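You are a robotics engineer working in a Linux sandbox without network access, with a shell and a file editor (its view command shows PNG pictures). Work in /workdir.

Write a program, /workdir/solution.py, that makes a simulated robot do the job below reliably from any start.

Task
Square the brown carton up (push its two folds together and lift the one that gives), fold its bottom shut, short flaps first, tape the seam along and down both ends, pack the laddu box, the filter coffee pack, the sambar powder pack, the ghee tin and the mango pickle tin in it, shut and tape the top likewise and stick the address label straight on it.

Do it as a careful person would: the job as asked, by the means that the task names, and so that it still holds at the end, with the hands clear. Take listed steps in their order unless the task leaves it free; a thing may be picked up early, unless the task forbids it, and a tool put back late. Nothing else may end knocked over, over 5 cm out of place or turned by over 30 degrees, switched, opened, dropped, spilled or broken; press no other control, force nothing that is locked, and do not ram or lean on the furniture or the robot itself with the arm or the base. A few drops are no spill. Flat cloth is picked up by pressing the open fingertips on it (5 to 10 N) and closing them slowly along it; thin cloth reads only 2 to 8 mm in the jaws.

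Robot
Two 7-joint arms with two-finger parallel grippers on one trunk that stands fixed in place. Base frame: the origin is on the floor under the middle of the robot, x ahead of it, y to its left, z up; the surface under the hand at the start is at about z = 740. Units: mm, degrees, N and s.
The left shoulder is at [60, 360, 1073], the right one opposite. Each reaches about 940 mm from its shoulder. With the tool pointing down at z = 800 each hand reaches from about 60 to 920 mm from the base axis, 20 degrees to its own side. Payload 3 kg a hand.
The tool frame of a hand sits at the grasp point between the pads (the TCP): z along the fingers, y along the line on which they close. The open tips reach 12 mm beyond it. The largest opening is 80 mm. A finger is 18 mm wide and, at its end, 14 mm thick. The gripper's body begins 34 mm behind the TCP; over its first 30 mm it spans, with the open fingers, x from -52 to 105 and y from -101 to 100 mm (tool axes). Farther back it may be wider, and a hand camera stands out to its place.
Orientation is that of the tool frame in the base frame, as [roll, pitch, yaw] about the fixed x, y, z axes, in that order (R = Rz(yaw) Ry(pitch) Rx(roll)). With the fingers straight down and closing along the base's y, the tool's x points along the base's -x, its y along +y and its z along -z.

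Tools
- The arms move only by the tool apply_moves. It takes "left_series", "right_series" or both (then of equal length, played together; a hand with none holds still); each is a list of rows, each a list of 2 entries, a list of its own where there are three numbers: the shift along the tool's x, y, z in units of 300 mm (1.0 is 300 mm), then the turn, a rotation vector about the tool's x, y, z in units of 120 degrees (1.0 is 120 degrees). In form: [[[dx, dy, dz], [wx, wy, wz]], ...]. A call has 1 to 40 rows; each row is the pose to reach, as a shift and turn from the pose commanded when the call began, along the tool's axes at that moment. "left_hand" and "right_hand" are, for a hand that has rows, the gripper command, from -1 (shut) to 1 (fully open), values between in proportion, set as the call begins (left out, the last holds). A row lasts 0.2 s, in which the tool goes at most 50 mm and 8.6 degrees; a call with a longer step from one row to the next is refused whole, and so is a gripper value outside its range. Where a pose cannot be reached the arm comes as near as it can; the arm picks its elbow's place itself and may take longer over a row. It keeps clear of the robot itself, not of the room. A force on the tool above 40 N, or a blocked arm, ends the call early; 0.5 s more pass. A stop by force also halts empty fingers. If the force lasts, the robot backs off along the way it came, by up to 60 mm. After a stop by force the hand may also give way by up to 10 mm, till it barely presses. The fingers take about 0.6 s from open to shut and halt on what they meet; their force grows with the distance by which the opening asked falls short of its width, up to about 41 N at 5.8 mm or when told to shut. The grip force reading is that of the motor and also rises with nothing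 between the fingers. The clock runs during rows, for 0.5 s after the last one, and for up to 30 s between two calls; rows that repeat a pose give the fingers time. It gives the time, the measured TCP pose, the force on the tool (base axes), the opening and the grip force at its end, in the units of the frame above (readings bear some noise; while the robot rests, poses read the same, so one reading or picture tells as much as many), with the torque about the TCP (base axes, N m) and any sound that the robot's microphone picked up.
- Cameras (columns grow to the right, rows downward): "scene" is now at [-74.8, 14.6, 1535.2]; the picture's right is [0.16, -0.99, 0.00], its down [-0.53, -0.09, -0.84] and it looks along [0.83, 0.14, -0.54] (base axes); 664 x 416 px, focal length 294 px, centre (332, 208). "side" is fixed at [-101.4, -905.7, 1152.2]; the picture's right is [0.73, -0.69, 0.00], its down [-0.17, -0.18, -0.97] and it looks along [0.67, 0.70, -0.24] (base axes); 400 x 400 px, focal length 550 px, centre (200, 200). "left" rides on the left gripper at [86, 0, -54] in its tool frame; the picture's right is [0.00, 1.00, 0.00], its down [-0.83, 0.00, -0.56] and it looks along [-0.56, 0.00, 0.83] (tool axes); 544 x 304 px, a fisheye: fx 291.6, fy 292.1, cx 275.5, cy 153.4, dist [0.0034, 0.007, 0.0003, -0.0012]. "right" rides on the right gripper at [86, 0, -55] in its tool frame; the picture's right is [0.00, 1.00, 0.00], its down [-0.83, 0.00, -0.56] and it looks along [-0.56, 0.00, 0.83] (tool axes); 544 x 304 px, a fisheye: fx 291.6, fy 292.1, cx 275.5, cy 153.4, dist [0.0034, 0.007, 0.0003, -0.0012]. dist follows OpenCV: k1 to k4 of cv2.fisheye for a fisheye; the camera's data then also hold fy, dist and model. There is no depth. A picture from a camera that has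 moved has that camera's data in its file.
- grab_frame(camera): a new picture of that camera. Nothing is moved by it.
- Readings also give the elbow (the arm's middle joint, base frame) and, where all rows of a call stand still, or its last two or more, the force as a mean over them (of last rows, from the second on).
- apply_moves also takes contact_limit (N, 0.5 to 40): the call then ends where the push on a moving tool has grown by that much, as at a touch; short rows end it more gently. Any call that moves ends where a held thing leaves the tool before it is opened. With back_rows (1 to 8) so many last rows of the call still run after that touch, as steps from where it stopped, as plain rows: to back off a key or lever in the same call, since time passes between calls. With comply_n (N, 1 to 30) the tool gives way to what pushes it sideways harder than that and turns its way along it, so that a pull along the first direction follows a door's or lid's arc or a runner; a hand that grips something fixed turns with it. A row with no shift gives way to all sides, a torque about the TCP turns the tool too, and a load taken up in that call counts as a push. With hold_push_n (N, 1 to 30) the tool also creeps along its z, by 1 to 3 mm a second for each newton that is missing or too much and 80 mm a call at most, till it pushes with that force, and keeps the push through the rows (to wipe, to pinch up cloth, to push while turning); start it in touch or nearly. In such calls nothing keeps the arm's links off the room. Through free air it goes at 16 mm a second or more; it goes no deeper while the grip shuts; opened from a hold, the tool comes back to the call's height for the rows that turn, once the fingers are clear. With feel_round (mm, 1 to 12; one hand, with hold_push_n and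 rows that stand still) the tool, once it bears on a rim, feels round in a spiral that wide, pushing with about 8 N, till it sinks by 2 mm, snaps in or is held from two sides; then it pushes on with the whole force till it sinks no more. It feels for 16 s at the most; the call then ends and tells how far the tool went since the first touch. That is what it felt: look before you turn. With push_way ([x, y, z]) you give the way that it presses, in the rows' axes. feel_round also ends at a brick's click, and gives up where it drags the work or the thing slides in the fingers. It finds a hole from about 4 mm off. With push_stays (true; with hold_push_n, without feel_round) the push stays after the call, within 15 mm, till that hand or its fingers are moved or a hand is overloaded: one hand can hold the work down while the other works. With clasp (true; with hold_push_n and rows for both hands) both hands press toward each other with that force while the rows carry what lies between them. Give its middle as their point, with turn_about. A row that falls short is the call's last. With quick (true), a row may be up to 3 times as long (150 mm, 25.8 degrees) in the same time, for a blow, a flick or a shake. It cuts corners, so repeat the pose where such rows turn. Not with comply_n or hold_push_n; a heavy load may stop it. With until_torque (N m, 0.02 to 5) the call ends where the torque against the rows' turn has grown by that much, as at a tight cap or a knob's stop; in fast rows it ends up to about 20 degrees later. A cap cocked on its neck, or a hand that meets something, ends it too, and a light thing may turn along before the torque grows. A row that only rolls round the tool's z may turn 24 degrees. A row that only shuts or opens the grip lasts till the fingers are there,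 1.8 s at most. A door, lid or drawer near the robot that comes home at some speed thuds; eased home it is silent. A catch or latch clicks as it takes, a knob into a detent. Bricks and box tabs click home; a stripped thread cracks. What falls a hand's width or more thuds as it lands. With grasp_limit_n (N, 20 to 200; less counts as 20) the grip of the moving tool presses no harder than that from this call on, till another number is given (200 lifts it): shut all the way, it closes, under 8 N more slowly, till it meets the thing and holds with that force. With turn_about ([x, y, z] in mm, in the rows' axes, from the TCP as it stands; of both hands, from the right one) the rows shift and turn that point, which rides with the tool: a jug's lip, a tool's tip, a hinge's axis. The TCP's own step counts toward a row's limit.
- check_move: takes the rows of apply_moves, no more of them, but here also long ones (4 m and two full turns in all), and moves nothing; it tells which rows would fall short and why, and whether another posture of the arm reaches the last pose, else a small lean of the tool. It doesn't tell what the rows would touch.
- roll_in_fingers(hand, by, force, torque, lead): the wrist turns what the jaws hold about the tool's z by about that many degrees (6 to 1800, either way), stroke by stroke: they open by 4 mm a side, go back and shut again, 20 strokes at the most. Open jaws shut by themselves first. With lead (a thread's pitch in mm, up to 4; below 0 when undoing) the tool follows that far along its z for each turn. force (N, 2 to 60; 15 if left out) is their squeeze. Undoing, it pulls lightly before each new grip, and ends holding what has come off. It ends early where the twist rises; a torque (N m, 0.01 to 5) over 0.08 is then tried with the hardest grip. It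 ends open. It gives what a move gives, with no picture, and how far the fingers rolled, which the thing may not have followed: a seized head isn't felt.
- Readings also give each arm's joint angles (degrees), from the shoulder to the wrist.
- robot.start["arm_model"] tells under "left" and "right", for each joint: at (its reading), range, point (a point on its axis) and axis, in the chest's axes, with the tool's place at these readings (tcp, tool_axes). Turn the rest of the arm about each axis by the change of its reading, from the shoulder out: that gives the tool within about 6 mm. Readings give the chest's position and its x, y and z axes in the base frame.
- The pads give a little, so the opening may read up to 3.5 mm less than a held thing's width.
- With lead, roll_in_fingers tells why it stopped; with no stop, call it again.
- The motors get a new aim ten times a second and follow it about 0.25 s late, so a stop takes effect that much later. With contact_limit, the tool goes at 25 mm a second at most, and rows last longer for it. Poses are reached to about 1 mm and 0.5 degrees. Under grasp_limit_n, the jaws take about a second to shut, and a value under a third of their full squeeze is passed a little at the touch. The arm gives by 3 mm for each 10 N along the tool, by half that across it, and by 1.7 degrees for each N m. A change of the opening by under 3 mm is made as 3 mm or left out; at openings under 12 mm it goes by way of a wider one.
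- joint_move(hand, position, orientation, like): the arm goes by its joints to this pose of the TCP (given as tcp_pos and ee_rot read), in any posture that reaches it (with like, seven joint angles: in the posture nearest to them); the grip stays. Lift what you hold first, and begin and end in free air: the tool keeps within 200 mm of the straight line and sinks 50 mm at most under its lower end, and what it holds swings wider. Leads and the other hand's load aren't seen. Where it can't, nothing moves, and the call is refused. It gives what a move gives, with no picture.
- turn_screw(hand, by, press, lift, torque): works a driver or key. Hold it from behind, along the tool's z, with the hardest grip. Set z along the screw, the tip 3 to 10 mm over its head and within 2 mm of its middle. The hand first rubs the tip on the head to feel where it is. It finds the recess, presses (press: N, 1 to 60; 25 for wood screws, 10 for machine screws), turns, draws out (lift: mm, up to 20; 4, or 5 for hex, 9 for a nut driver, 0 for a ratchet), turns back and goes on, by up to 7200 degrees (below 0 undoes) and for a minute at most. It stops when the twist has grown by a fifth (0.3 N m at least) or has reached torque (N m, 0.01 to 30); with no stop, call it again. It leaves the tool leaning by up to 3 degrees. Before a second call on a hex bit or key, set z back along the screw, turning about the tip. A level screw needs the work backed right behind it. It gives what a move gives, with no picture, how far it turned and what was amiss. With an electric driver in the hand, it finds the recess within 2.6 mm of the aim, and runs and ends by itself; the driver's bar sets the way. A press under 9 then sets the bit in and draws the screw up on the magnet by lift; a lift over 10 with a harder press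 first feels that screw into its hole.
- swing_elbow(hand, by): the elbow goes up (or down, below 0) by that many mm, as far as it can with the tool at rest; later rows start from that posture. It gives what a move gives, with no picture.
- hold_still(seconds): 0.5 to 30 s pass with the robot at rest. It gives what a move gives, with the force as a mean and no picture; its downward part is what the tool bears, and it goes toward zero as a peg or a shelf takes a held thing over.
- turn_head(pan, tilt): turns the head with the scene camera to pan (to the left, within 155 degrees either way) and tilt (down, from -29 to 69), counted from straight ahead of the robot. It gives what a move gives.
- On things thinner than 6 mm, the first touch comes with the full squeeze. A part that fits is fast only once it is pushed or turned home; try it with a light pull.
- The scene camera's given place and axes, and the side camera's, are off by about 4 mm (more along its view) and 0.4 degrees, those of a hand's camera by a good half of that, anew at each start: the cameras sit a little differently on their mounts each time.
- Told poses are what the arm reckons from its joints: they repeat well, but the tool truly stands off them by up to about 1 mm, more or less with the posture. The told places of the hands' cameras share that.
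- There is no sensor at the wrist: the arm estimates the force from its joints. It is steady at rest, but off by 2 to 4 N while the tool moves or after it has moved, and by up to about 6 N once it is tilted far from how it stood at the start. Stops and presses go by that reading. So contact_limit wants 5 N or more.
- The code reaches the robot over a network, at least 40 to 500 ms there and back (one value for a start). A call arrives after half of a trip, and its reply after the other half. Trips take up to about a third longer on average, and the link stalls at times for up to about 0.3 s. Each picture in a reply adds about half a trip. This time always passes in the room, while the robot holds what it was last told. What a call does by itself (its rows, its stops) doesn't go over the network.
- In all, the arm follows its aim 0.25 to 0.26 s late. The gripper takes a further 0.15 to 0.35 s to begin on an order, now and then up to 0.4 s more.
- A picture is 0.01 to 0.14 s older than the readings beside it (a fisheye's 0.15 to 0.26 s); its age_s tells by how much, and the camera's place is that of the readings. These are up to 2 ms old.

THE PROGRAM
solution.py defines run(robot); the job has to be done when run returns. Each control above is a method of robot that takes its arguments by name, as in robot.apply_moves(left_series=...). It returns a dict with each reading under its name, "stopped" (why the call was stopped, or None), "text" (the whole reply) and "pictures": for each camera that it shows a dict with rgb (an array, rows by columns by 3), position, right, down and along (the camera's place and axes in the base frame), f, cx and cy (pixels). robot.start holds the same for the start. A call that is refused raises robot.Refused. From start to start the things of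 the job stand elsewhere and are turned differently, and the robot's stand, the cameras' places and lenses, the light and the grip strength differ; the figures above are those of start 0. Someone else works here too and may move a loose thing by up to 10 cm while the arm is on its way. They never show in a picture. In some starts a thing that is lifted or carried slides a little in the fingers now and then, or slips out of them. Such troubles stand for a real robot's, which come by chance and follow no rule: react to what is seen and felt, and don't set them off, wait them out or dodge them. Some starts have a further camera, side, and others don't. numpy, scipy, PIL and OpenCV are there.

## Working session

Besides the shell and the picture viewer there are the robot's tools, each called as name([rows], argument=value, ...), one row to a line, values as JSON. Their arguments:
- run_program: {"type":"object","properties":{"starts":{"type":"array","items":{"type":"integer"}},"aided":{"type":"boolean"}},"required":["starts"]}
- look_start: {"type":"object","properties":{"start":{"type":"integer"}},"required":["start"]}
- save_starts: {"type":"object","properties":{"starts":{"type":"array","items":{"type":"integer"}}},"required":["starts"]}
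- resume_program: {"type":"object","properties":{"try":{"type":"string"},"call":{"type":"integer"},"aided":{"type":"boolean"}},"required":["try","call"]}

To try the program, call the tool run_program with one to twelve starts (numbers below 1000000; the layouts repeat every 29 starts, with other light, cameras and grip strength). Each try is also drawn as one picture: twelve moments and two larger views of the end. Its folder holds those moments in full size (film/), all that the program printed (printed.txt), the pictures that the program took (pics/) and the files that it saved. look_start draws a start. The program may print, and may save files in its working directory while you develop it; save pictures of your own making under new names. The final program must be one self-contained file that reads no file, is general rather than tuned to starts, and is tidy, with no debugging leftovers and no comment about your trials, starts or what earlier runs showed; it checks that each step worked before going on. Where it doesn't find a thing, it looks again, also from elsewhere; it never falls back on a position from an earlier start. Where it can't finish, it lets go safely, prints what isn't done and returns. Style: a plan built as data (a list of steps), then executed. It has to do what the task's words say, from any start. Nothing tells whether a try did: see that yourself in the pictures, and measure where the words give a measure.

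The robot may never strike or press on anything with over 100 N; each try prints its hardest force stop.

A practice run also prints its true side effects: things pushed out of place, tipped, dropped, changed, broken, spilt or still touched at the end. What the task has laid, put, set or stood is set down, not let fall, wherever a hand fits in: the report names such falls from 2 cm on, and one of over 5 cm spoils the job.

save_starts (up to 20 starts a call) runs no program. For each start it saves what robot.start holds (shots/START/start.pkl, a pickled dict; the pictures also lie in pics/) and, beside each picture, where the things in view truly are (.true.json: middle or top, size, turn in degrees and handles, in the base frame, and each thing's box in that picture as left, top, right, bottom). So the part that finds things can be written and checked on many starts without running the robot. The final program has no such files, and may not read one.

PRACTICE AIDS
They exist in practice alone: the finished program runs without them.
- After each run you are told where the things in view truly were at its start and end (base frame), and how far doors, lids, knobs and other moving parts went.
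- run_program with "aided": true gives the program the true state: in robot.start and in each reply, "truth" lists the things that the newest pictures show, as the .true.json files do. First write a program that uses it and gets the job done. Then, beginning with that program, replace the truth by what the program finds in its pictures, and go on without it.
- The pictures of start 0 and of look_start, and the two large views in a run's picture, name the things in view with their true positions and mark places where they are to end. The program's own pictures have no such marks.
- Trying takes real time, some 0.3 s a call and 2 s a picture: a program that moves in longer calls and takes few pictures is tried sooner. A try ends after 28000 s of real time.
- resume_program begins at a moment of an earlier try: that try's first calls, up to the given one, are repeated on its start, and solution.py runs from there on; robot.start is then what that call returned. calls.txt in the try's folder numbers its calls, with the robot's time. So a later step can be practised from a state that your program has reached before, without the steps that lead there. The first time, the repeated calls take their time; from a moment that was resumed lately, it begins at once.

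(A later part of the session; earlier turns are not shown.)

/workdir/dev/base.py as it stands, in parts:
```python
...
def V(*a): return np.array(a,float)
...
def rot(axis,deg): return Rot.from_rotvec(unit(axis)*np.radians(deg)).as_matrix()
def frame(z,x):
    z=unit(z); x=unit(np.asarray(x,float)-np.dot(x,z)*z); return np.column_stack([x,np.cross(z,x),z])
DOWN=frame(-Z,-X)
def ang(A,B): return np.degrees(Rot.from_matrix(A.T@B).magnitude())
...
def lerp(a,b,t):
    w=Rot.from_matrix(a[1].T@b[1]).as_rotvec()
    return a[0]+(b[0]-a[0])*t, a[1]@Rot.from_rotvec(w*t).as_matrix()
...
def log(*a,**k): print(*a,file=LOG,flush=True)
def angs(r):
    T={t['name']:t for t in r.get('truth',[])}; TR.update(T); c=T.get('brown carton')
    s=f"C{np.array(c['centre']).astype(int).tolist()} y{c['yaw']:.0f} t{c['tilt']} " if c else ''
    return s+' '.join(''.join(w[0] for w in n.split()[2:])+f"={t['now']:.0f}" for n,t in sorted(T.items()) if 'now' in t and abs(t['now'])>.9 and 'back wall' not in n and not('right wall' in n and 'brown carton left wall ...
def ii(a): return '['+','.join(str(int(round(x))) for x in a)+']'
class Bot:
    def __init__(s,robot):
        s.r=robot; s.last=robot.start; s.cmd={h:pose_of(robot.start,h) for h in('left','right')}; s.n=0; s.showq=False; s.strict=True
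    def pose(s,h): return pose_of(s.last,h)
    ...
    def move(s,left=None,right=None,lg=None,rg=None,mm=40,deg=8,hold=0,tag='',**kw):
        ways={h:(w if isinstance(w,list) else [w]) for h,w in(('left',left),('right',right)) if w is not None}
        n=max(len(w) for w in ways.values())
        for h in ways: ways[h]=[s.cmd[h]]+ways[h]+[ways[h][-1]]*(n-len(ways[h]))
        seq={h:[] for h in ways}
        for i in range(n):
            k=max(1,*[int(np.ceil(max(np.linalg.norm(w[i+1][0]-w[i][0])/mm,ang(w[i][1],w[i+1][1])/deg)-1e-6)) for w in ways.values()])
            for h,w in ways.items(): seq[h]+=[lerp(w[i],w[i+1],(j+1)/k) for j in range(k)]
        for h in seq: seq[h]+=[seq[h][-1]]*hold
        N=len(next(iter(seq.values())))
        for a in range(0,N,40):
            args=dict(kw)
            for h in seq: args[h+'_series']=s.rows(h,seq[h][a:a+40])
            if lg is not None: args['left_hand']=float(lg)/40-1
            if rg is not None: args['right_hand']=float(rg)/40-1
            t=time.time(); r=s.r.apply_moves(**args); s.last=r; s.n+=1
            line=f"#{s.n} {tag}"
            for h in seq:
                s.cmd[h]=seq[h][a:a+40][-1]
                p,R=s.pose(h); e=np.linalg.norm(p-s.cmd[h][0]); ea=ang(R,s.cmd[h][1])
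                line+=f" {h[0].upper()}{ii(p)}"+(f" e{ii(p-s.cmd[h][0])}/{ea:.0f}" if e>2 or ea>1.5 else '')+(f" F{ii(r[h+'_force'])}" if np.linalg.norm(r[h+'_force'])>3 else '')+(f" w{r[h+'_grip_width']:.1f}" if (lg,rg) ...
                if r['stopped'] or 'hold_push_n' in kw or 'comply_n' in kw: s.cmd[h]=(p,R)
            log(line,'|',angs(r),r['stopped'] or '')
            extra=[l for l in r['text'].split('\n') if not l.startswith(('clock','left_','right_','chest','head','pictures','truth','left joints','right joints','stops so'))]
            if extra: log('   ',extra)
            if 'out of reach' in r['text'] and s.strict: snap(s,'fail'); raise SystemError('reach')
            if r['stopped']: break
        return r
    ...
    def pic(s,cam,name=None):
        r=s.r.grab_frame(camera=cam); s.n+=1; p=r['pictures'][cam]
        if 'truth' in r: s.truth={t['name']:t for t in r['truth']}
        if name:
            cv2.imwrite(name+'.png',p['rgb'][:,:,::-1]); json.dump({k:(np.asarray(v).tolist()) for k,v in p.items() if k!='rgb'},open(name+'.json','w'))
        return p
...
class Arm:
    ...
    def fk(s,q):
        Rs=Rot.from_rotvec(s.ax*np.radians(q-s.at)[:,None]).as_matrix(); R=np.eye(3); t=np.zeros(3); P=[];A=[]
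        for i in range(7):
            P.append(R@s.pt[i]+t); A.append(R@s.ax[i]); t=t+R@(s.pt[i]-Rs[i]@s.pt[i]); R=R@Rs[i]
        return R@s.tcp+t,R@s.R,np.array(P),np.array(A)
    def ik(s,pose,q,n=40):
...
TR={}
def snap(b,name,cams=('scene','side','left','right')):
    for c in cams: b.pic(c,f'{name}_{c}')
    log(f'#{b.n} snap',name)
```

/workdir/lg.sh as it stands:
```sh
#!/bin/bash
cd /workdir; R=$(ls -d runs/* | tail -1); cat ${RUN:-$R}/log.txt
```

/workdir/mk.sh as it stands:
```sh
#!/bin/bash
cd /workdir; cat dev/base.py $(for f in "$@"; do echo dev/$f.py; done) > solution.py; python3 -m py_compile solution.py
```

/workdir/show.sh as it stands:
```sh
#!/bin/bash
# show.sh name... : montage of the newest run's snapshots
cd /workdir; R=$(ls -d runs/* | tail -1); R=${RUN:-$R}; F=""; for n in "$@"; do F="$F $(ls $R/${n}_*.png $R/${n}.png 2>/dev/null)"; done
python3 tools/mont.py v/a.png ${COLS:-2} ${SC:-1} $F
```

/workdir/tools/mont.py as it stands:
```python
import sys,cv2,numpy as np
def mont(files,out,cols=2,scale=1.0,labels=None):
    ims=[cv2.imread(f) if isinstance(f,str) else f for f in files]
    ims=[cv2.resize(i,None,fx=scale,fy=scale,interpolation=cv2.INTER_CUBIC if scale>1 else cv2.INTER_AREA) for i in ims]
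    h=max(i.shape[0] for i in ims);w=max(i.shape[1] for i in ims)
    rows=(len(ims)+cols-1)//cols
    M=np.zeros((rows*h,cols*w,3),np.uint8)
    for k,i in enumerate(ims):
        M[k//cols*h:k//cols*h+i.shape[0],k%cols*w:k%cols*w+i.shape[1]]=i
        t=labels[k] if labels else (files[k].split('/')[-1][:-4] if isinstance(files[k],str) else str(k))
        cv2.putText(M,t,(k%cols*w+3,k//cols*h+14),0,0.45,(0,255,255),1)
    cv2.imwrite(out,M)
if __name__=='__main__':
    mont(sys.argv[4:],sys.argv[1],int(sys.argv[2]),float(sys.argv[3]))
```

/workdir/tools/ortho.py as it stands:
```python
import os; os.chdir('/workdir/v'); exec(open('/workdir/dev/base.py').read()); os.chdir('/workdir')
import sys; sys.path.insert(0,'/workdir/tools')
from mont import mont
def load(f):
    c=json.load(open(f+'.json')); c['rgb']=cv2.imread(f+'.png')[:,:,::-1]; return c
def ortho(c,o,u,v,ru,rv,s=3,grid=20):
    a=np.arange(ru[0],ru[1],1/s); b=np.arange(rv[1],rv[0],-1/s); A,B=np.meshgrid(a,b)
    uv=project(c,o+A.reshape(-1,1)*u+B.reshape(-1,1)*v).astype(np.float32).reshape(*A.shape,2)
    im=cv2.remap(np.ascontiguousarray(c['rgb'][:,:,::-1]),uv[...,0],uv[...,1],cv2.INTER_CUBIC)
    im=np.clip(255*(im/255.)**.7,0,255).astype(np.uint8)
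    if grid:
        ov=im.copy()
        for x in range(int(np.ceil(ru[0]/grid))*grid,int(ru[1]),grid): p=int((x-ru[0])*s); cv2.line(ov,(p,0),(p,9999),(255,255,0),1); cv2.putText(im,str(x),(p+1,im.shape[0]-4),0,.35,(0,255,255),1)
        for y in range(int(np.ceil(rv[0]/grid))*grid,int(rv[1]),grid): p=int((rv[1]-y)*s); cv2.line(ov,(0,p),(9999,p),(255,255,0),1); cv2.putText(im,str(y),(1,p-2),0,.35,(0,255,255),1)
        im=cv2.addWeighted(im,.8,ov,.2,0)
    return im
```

resume_program(try="runs/010_start19", call=34, aided=true)

```text
start 19: the program crashed; ended at 51 s after 9 calls; force stops 0; side effects: parcel gun is still touched; picture: runs/011_start19/film.png
truly, at the start (base frame, mm): brown carton middle [715.0, -65.0, 742.0], turned -90.0 degrees; laddu box middle [630.0, 240.0, 757.0], turned 2.0 degrees; brown carton inside top [670.0, -65.0, 818.0], turned -90.0 degrees; filter coffee pack middle [630.0, 130.0, 758.0], turned 2.0 degrees; sambar powder pack middle [775.0, 240.0, 755.0], turned 2.0 degrees; ghee tin middle [755.0, 135.0, 760.0], turned -90.0 degrees; mango pickle tin middle [850.0, 135.0, 760.0], turned -90.0 degrees; address label middle [920.0, -310.0, 815.0], turned -90.0 degrees; brown carton back bottom flap middle [626.0, -215.0, 751.0], turned to 0.0 degrees (shut 90.0, open 0.0); brown carton right bottom flap middle [630.0, -250.0, 744.0], turned to -0.0 degrees (shut 90.0, open 0.0); brown carton back wall middle [715.0, -215.0, 751.0], turned to 178.0 degrees (shut 90.0, open 0.0); brown carton right wall middle [715.0, -251.0, 744.0], turned to 2.0 degrees (shut 90.0, open 0.0); brown carton back top flap middle [804.0, -215.0, 751.0], turned to 0.0 degrees (shut 90.0, open 0.0); brown carton front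 bottom flap middle [626.0, -65.0, 742.0], turned to 0.0 degrees (shut 90.0, open 0.0); brown carton left bottom flap middle [630.0, -30.0, 748.0], turned to 0.0 degrees (shut 90.0, open 0.0); red tape gun middle [744.0, -496.0, 769.0], turned 10.0 degrees
truly, at the end (base frame, mm): brown carton middle [715.0, -66.0, 742.0], turned -90.0 degrees; laddu box middle [630.0, 240.0, 757.0], turned 2.0 degrees; brown carton inside top [671.0, -66.0, 818.0], turned -90.0 degrees; filter coffee pack middle [630.0, 130.0, 758.0], turned 2.0 degrees; sambar powder pack middle [775.0, 240.0, 755.0], turned 2.0 degrees; ghee tin middle [755.0, 135.0, 760.0], turned -90.0 degrees; mango pickle tin middle [850.0, 135.0, 760.0], turned -90.0 degrees; address label middle [920.0, -310.0, 815.0], turned -90.0 degrees; red tape gun middle [616.0, -400.0, 1039.0], turned 0.0 degrees; brown carton back wall middle [715.0, -215.0, 751.0], turned to 178.0 degrees (shut 90.0, open 0.0); brown carton left wall middle [715.0, -30.0, 748.0], turned to 2.0 degrees (shut 90.0, open 0.0); brown carton front bottom flap middle [627.0, -66.0, 742.0], turned to 0.0 degrees (shut 90.0, open 0.0); brown carton front top flap middle [804.0, -66.0, 742.0], turned to 0.0 degrees (shut 90.0, open 0.0); brown carton back bottom flap middle [627.0, -215.0, 751.0], turned to 0.0 degrees (shut 90.0, open 0.0); brown carton back top flap middle [804.0, -215.0, 751.0], turned to 0.5 degrees (shut 90.0, open 0.0); brown carton left bottom flap middle [630.0, -30.0, 748.0], turned to 0.0 degrees (shut 90.0, open 0.0)
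truly, parts that move: brown carton back bottom flap turns from 90 (shut) to 0 (open) degrees: 0 at the start, 0 to 0 on the way, 0 at the end; brown carton right bottom flap turns from 90 (shut) to 0 (open) degrees: -0 at the start, -0 to -0 on the way, -0 at the end; brown carton back wall turns from 90 (shut) to 0 (open) degrees: 178 at the start, 178 to 178 on the way, 178 at the end; brown carton right wall turns from 90 (shut) to 0 (open) degrees: 2 at the start, 2 to 2 on the way, 2 at the end; brown carton back top flap turns from 90 (shut) to 0 (open) degrees: 0 at the start, 0 to 0.5 on the way, 0.5 at the end; brown carton front bottom flap turns from 90 (shut) to 0 (open) degrees: 0 at the start, 0 to 0 on the way, 0 at the end; brown carton left bottom flap turns from 90 (shut) to 0 (open) degrees: 0 at the start, 0 to 0 on the way, 0 at the end; brown carton front top flap turns from 90 (shut) to 0 (open) degrees: 0 at the start, 0 to 0 on the way, 0 at the end
Traceback (most recent call last):
  File "solution.py", line 128, in run
    b.move(left=look_pose(V(700,-100,950),V(740,-250,750),-Z)); snap(b,'a',('left','scene'))
    ~~~~~~^^^^^^^^^^^^^^^^^^^^^^^^^^^^^^^^^^^^^^^^^^^^^^^^^^^^
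  File "solution.py", line 56, in move
    if 'out of reach' in r['text'] and s.strict: snap(s,'fail'); raise SystemError('reach')
                                                                 ^^^^^^^^^^^^^^^^^^^^^^^^^^
SystemError: reach
```

```bash
cd /workdir; ./lg.sh; COLS=2 SC=1.4 ./show.sh a b c fail_left
```

```text
#2  R[578,-250,1012] F[-4,3,-8] | C[716, -66, 742] y-90 t0 lw=2 
   gun [615.0, -250.0, 999.0] 0.0 90 in tool [-34.9  17.2  -0.6] [58.5  0.2 -0.2]
#3  R[579,-400,1052] F[-4,5,-7] | C[716, -66, 742] y-90 t0 lw=2 
   gun [616.0, -400.0, 1039.0] 0.0 90 in tool [-35.2  17.   -0.3] [58.1 -0.  -0.7]
#4  L[699,-40,854] e[-1,0,-6]/0 | C[715, -66, 742] y-90 t0 lw=2 
#5  L[712,-127,879] e[-11,59,-22]/30 q[36,74,3,27,-3,77,-8] | C[715, -66, 742] y-90 t0 lw=2 
    ['left hand out of reach, approached as far as the arm can: row 7 (row 7: the arm is stretched; short by 17.0 mm and 7.0 degrees)']
#9 snap fail
```

View /workdir/v/a.png

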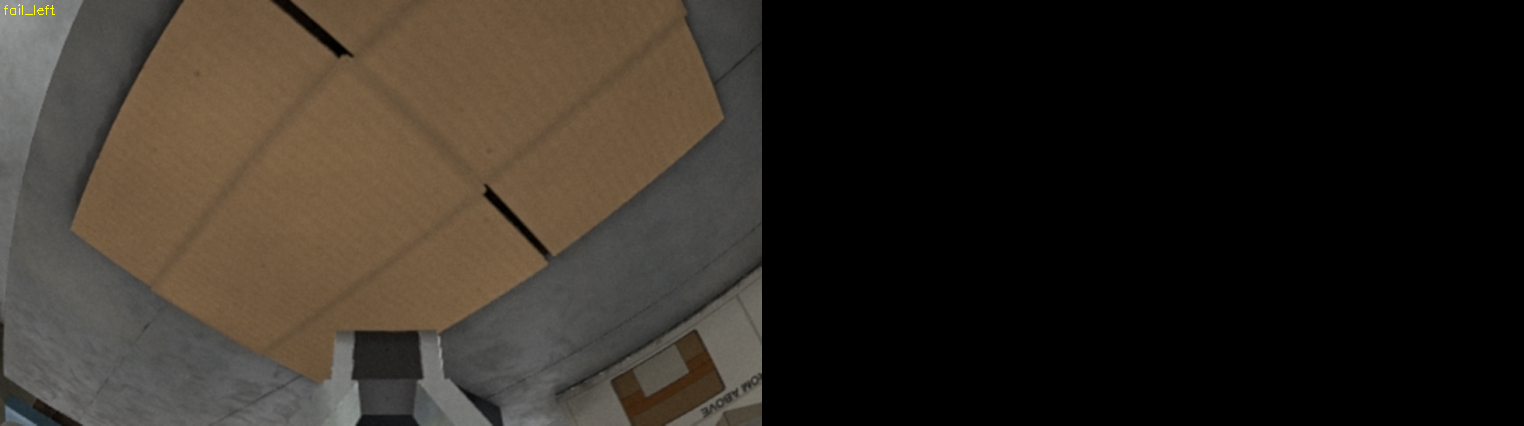

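```bash
cd /workdir; cat > tools/k.py <<'EOF'
exec(open('/workdir/tools/ortho.py').read())
import pickle
st=pickle.load(open('/workdir/shots/19/start.pkl','rb'))
ARM={h:Arm(st,h) for h in('left','right')}
def follow(h,poses,q=None,show=True):
    a=ARM[h]; q=a.at if q is None else q; cur=a.fk(q)[:2]; worst=0
    for P in poses:
        k=int(max(np.linalg.norm(P[0]-cur[0])/40,ang(P[1],cur[1])/10))+1; w=0
        for j in range(k):
            q,e=a.ik(lerp(cur,P,(j+1)/k),q,14); w=max(w,e)
        q,e=a.ik(P,q,30)
        cur=P; worst=max(worst,e)
        if show: print(h,ii(P[0]),'z',np.round(P[1][:,2],2).tolist(),'q',ii(q),f'e={e:.0f} way={w:.0f}')
    return q,worst
def allsol(h,P,n=30):
    a=ARM[h]; rng=np.random.default_rng(0); out=[]
    for i in range(n):
        q,e=a.ik(P,rng.uniform(a.lim[:,0]*.6,a.lim[:,1]*.8),60)
        if e<2 and not any(np.abs(q-o).max()<15 for o in out): out.append(q)
    return [ii(q) for q in out]
EOF
python3 - <<'EOF'
exec(open('/workdir/tools/k.py').read())
for th in (45,90):
  for pitch in (20,35):
    u=V(0,-np.cos(np.radians(th)),np.sin(np.radians(th)))
    for h,y0 in (('left',45),('right',-175)):
      for cam in (1,-1):
        z=X*np.cos(np.radians(pitch))-u*np.sin(np.radians(pitch))
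        P=(V(600,y0,743)+u*95,frame(z,u*cam))
        print(th,pitch,h,cam,allsol(h,P,20))
EOF
```

```text
45 20 left 1 ['[37,45,12,109,-114,71,-75]', '[-71,-91,111,115,-20,8,-105]', '[52,44,-5,109,-107,63,-72]', '[109,91,-69,115,-20,8,-105]']
45 20 left -1 ['[36,45,12,109,-114,72,105]', '[-70,-93,111,115,-15,7,71]', '[51,44,-4,109,-107,63,108]', '[109,90,-69,115,-22,8,77]']
45 20 right 1 ['[100,-96,-118,136,160,44,-36]', '[-80,95,62,136,160,45,-35]']
45 20 right -1 ['[-76,-97,119,137,-161,51,-50]', '[103,-89,-118,136,160,47,-209]']
45 35 left 1 ['[38,45,12,104,-96,67,-86]', '[-75,-82,115,110,-1,20,-129]', '[51,44,-5,104,-88,59,-86]']
45 35 left -1 ['[36,45,13,104,-96,68,94]', '[-73,-86,114,110,10,21,43]', '[108,89,-67,110,18,22,38]', '[52,44,-6,104,-87,58,94]', '[99,71,-60,109,-29,24,70]']
45 35 right 1 ['[-7,27,14,137,158,48,51]', '[15,27,-6,137,159,52,60]']
45 35 right -1 ['[-3,27,10,137,158,49,-127]', '[27,28,-17,138,159,53,-115]']
90 20 left 1 ['[-71,-95,112,107,163,1,119]', '[22,32,15,125,-135,56,-24]', '[40,31,-3,124,-133,50,-18]', '[102,84,-62,130,19,-27,-107]']
90 20 left -1 ['[-70,-97,112,108,156,2,-52]', '[25,32,12,125,-135,56,-203]', '[-72,-97,106,130,-15,-27,114]', '[43,31,-5,124,-132,50,-197]', '[109,96,-68,107,162,2,-59]']
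90 20 right 1 ['[9,25,14,137,-152,56,-15]', '[25,25,0,136,-151,53,-10]']
90 20 right -1 ['[11,25,12,136,-152,55,-194]', '[32,25,-8,136,-150,51,-187]']
90 35 left 1 ['[-85,-67,122,105,162,-2,92]', '[16,31,18,121,-125,39,-36]', '[139,-92,-104,129,-156,84,-83]', '[95,67,-58,105,162,-2,91]', '[32,30,1,120,-124,33,-31]', '[92,63,-57,131,4,-24,-115]', '[-81,-73,121,109,141,2,119]']
90 35 left -1 ['[-66,-99,110,118,123,23,-18]', '[-82,-74,109,128,-32,-26,107]', '[90,60,-53,130,14,-24,54]', '[83,55,-42,128,35,-27,29]']
90 35 right 1 ['[-74,-85,112,128,150,25,119]', '[1,24,19,131,-144,35,-26]', '[118,-83,-107,139,-157,71,-83]', '[20,23,1,130,-146,31,-18]']
90 35 right -1 ['[-68,-99,111,130,145,33,-43]', '[-6,26,26,132,-144,37,-209]', '[26,23,-5,130,-146,30,-196]', '[11,23,10,131,-145,33,-202]', '[96,66,-64,124,164,17,-93]']
```

```bash
cd /workdir; python3 - <<'EOF'
s=open('dev/base.py').read()
s=s.replace("s.showq=False; s.strict=True","""s.showq=False; s.strict=True; s.mem={}
        s.arm={h:Arm(robot.start,h) for h in s.cmd} if 'arm_model' in robot.start else None
        if robot.start['clock']>0:
            import glob,pickle
            for f in sorted(glob.glob('/workdir/runs/*/states.pkl'))[::-1]:
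                hit=None
                with open(f,'rb') as fh:
                    try:
                        while True:
                            key,st=pickle.load(fh)
                            if key==s.key(robot.start): hit=st
                    except EOFError: pass
                if hit: s.cmd,s.n,s.mem=hit[:3]; TR.update(hit[3]); log('resumed',f,s.n); break
            else: log('NO STATE')
    def key(s,r): return (r.get('clock'),tuple(r.get('left_tcp_pos',())),tuple(r.get('right_tcp_pos',())))
    def save(s,r):
        import pickle
        with open('states.pkl','ab') as fh: pickle.dump((s.key(r),(s.cmd,s.n,s.mem,TR)),fh)""")
s=s.replace("            log(line,'|',angs(r),r['stopped'] or '')","            log(line,'|',angs(r),(r['stopped'] or '')[:75]); s.save(r)")
s=s.replace("'stops so'))","'stops so','stopped in'))")
s=s.replace("        if 'truth' in r: s.truth={t['name']:t for t in r['truth']}","        if 'truth' in r: s.truth={t['name']:t for t in r['truth']}; TR.update(s.truth)\n        s.save(r)")
s+='''
def T(n): return TR['brown carton'+(' '+n if n else '')]
def TC(n): return np.array(T(n)['centre'])
'''
open('dev/base.py','w').write(s)
EOF
cat > dev/sq.py <<'EOF'
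def tipose(x,y,z,side,tilt):
    R=rot(X,-side*tilt)@frame(-Z,Y*side)
    return V(x,y,z)-R@V(-9,0,0),R
def both(x,th,sq,B,a=None):
    t=np.radians(th); d=np.sqrt(220**2+150**2+2*220*150*np.cos(t)); a0=np.arcsin(150*np.sin(t)/d); c=t-a0
    k=max(0,1-th/40); a=a0+c*k if a is None else np.radians(a); c=t-a
    tl=np.clip(np.degrees(c)-36,0,50); trr=np.clip(np.degrees(a)-30,0,50)*(th>50)
    return tipose(x,B+220*np.cos(a)-sq,754+220*np.sin(a),1,tl),tipose(x,B-150*np.cos(c)+sq,754+150*np.sin(c),-1,trr)
def path(b,ps,**kw): return b.move(left=[p[0] for p in ps],right=[p[1] for p in ps],**kw)
def square(b,thmax=130):
    x=715
    L,R=both(x,0,-12,-175)
    b.move(left=(L[0]+100*Z,L[1]),right=(R[0]+100*Z,R[1]),lg=50,rg=50)
    path(b,[((L[0]+15*Z,L[1]),(R[0]+15*Z,R[1]))]); path(b,[(L,R)],mm=5)
    path(b,[both(x,0,14,-175)],mm=5)
    path(b,[both(x,th,sq,-175) for th,sq in ((4,14),(8,12),(12,9),(16,6),(22,3))],mm=4)
    path(b,[both(x-(th-20)*.5,th,-1,-175-(th-20)*.5) for th in range(30,91,10)],mm=10)
    x=680;B=-210
    for th in range(100,thmax+1,10): path(b,[both(x,th,-2,B)],mm=8,deg=4)
    snap(b,'a',('side','scene'))
    path(b,[both(x,th,-2,B) for th in range(thmax-10,59,-10)],mm=10,deg=5)
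    path(b,[both(x,60,-2,B,a) for a in (20,15,10,7)],mm=6,deg=5)
    L,R=both(x,60,-2,B,7)
    b.move(left=(L[0]+V(0,15,0),L[1]),mm=3)
    b.move(left=(L[0]+V(0,30,100),L[1]),right=[(R[0]+V(0,-30,-15),R[1]),(R[0]+V(0,-50,60),R[1])],mm=15)
    b.move(left=(V(600,250,1000),DOWN),right=(V(600,-350,1000),DOWN))
    snap(b,'b',('side','scene'))
EOF
cat > dev/e6.py <<'EOF'
def run(robot):
    b=Bot(robot); b.pic('scene'); square(b)
    b.move(left=b.cmd['left'],hold=30)
    for n,t in TR.items():
        if 'carton' in n: log({k:v for k,v in t.items() if k in('name','centre','now','pivot')})
EOF
./mk.sh sq e6
```

```text
(no output)
```

run_program(starts=[19], aided=true)

```text
start 19: the program ran to its end; ended at 43 s after 21 calls; force stops 0; side effects: none; picture: runs/012_start19/film.png
truly, at the start (base frame, mm): brown carton middle [715.0, -65.0, 742.0], turned -90.0 degrees; laddu box middle [630.0, 240.0, 757.0], turned 2.0 degrees; brown carton inside top [670.0, -65.0, 818.0], turned -90.0 degrees; filter coffee pack middle [630.0, 130.0, 758.0], turned 2.0 degrees; sambar powder pack middle [775.0, 240.0, 755.0], turned 2.0 degrees; ghee tin middle [755.0, 135.0, 760.0], turned -90.0 degrees; mango pickle tin middle [850.0, 135.0, 760.0], turned -90.0 degrees; address label middle [920.0, -310.0, 815.0], turned -90.0 degrees; brown carton back bottom flap middle [626.0, -215.0, 751.0], turned to 0.0 degrees (shut 90.0, open 0.0); brown carton right bottom flap middle [630.0, -250.0, 744.0], turned to -0.0 degrees (shut 90.0, open 0.0); brown carton back wall middle [715.0, -215.0, 751.0], turned to 178.0 degrees (shut 90.0, open 0.0); brown carton right wall middle [715.0, -251.0, 744.0], turned to 2.0 degrees (shut 90.0, open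 0.0); brown carton back top flap middle [804.0, -215.0, 751.0], turned to 0.0 degrees (shut 90.0, open 0.0); brown carton front bottom flap middle [626.0, -65.0, 742.0], turned to 0.0 degrees (shut 90.0, open 0.0); brown carton left bottom flap middle [630.0, -30.0, 748.0], turned to 0.0 degrees (shut 90.0, open 0.0); red tape gun middle [744.0, -496.0, 769.0], turned 10.0 degrees
truly, at the end (base frame, mm): brown carton middle [680.0, -98.0, 742.0], turned -90.0 degrees; laddu box middle [630.0, 240.0, 757.0], turned 2.0 degrees; brown carton inside top [635.0, -98.0, 819.0], turned -90.0 degrees; filter coffee pack middle [630.0, 130.0, 758.0], turned 2.0 degrees; sambar powder pack middle [775.0, 240.0, 755.0], turned 2.0 degrees; ghee tin middle [755.0, 135.0, 760.0], turned -90.0 degrees; mango pickle tin middle [850.0, 135.0, 760.0], turned -90.0 degrees; address label middle [920.0, -310.0, 815.0], turned -90.0 degrees; brown carton right bottom flap middle [595.0, -242.0, 810.0], turned to 0.0 degrees (shut 90.0, open 0.0); brown carton back bottom flap middle [591.0, -163.0, 881.0], turned to 0.1 degrees (shut 90.0, open 0.0); brown carton right wall middle [680.0, -242.0, 811.0], turned to 64.3 degrees (shut 90.0, open 0.0); brown carton back wall middle [680.0, -163.0, 881.0], turned to 115.7 degrees (shut 90.0, open 0.0); brown carton right top flap middle [765.0, -242.0, 810.0], turned to 0.0 degrees (shut 90.0, open 0.0); brown carton back top flap middle [769.0, -163.0, 881.0], turned to 0.1 degrees (shut 90.0, open 0.0); red tape gun middle [744.0, -496.0, 769.0], turned 10.0 degrees; brown carton left bottom flap middle [595.0, -19.0, 812.0], turned to 0.0 degrees (shut 90.0, open 0.0)
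truly, parts that move: brown carton back bottom flap turns from 90 (shut) to 0 (open) degrees: 0 at the start, 0 to 0.1 on the way, 0.1 at the end; brown carton right bottom flap turns from 90 (shut) to 0 (open) degrees: -0 at the start, -0 to -0 on the way, 0 at the end; brown carton back wall turns from 90 (shut) to 0 (open) degrees: 178 at the start, 45.6 to 178 on the way, 115.7 at the end; brown carton right wall turns from 90 (shut) to 0 (open) degrees: 2 at the start, 2 to 134.4 on the way, 64.3 at the end; brown carton back top flap turns from 90 (shut) to 0 (open) degrees: 0 at the start, 0 to 0.1 on the way, 0.1 at the end; brown carton front bottom flap turns from 90 (shut) to 0 (open) degrees: 0 at the start, 0 to 0 on the way, -0 at the end; brown carton left bottom flap turns from 90 (shut) to 0 (open) degrees: 0 at the start, 0 to 0 on the way, 0 at the end; brown carton left wall turns from 90 (shut) to 0 (open) degrees: 2 at the start, 2 to 134.4 on the way, 64.3 at the end
```

```bash
cd /workdir; ./lg.sh; COLS=2 SC=0.9 ./show.sh a b
```

```text
#2  L[715,67,853] w50.1 R[715,-346,853] w50.1 | C[715, -65, 742] y-90 t0 lw=2 
#3  L[715,66,769] F[0,2,2] R[715,-345,769] | C[715, -65, 742] y-90 t0 lw=2 
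#4  L[715,67,754] R[715,-345,755] | C[715, -65, 742] y-90 t0 lw=2 
#5  L[717,53,754] e[2,13,0]/1 F[-2,24,4] R[716,-334,754] e[0,-14,0]/1 F[1,-25,0] | C[717, -65, 742] y-90 t0 lw=2 
#6  L[716,47,809] e[0,3,-1]/0 F[-2,10,2] R[715,-333,772] e[0,-3,-1]/0 F[-1,-6,-1] | C[716, -68, 770] y-90 t14 lw=23 
#7  L[680,-18,874] R[680,-305,877] F[-1,-3,0] | C[680, -121, 804] y-90 t34 lw=93 
#8  L[680,-24,883] R[680,-290,886] F[-1,-3,-1] | C[680, -125, 809] y-90 t37 lw=103 
#9  L[680,-31,890] R[680,-272,893] F[-1,-2,-2] | C[680, -129, 813] y-90 t40 lw=113 
#10  L[680,-37,895] R[680,-252,899] | C[680, -132, 816] y-90 t43 lw=124 
#11  L[680,-40,897] R[680,-228,902] | C[681, -133, 818] y-90 t45 lw=134 
#13 snap a
#14  L[680,4,843] R[680,-342,843] | C[680, -98, 742] y-90 t0 lw=64 
#15  L[680,20,778] R[680,-311,874] | C[680, -98, 742] y-90 t0 lw=64 
#16  L[680,34,778] | C[680, -98, 742] y-90 t0 lw=64 
#17  L[680,50,878] R[680,-361,933] | C[680, -98, 742] y-90 t0 lw=64 
#18  L[600,251,1000] R[600,-350,999] | C[680, -98, 742] y-90 t0 rw=64 
#20 snap b
#21  L[600,250,1000] | C[680, -98, 742] y-90 t0 rw=64 
{'name': 'brown carton', 'centre': [680.0, -98.0, 742.0]}
{'name': 'brown carton inside'}
{'name': 'brown carton back bottom flap', 'centre': [591.0, -163.0, 881.0], 'pivot': [629.0, -163.0, 881.0], 'now': 0.1}
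{'name': 'brown carton right bottom flap', 'centre': [595.0, -242.0, 810.0], 'pivot': [633.0, -242.0, 810.0], 'now': 0.0}
{'name': 'brown carton back wall', 'centre': [680.0, -163.0, 881.0], 'pivot': [680.0, -273.0, 879.0], 'now': 115.7}
{'name': 'brown carton right wall', 'centre': [680.0, -242.0, 811.0], 'pivot': [680.0, -208.0, 744.0], 'now': 64.3}
{'name': 'brown carton back top flap', 'centre': [769.0, -163.0, 881.0], 'pivot': [731.0, -163.0, 881.0], 'now': 0.1}
{'name': 'brown carton front bottom flap', 'centre': [591.0, -98.0, 742.0], 'pivot': [629.0, -98.0, 742.0], 'now': -0.0}
{'name': 'brown carton left bottom flap', 'centre': [595.0, -19.0, 812.0], 'pivot': [633.0, -19.0, 812.0], 'now': 0.0}
{'name': 'brown carton left wall', 'centre': [680.0, -19.0, 812.0], 'pivot': [680.0, -53.0, 879.0], 'now': 64.3}
{'name': 'brown carton left top flap', 'centre': [765.0, -19.0, 812.0], 'pivot': [727.0, -19.0, 812.0], 'now': 0.0}
{'name': 'brown carton right top flap', 'centre': [765.0, -242.0, 810.0], 'pivot': [727.0, -242.0, 810.0], 'now': 0.0}
{'name': 'brown carton front top flap', 'centre': [769.0, -98.0, 742.0], 'pivot': [731.0, -98.0, 742.0], 'now': -0.0}
```

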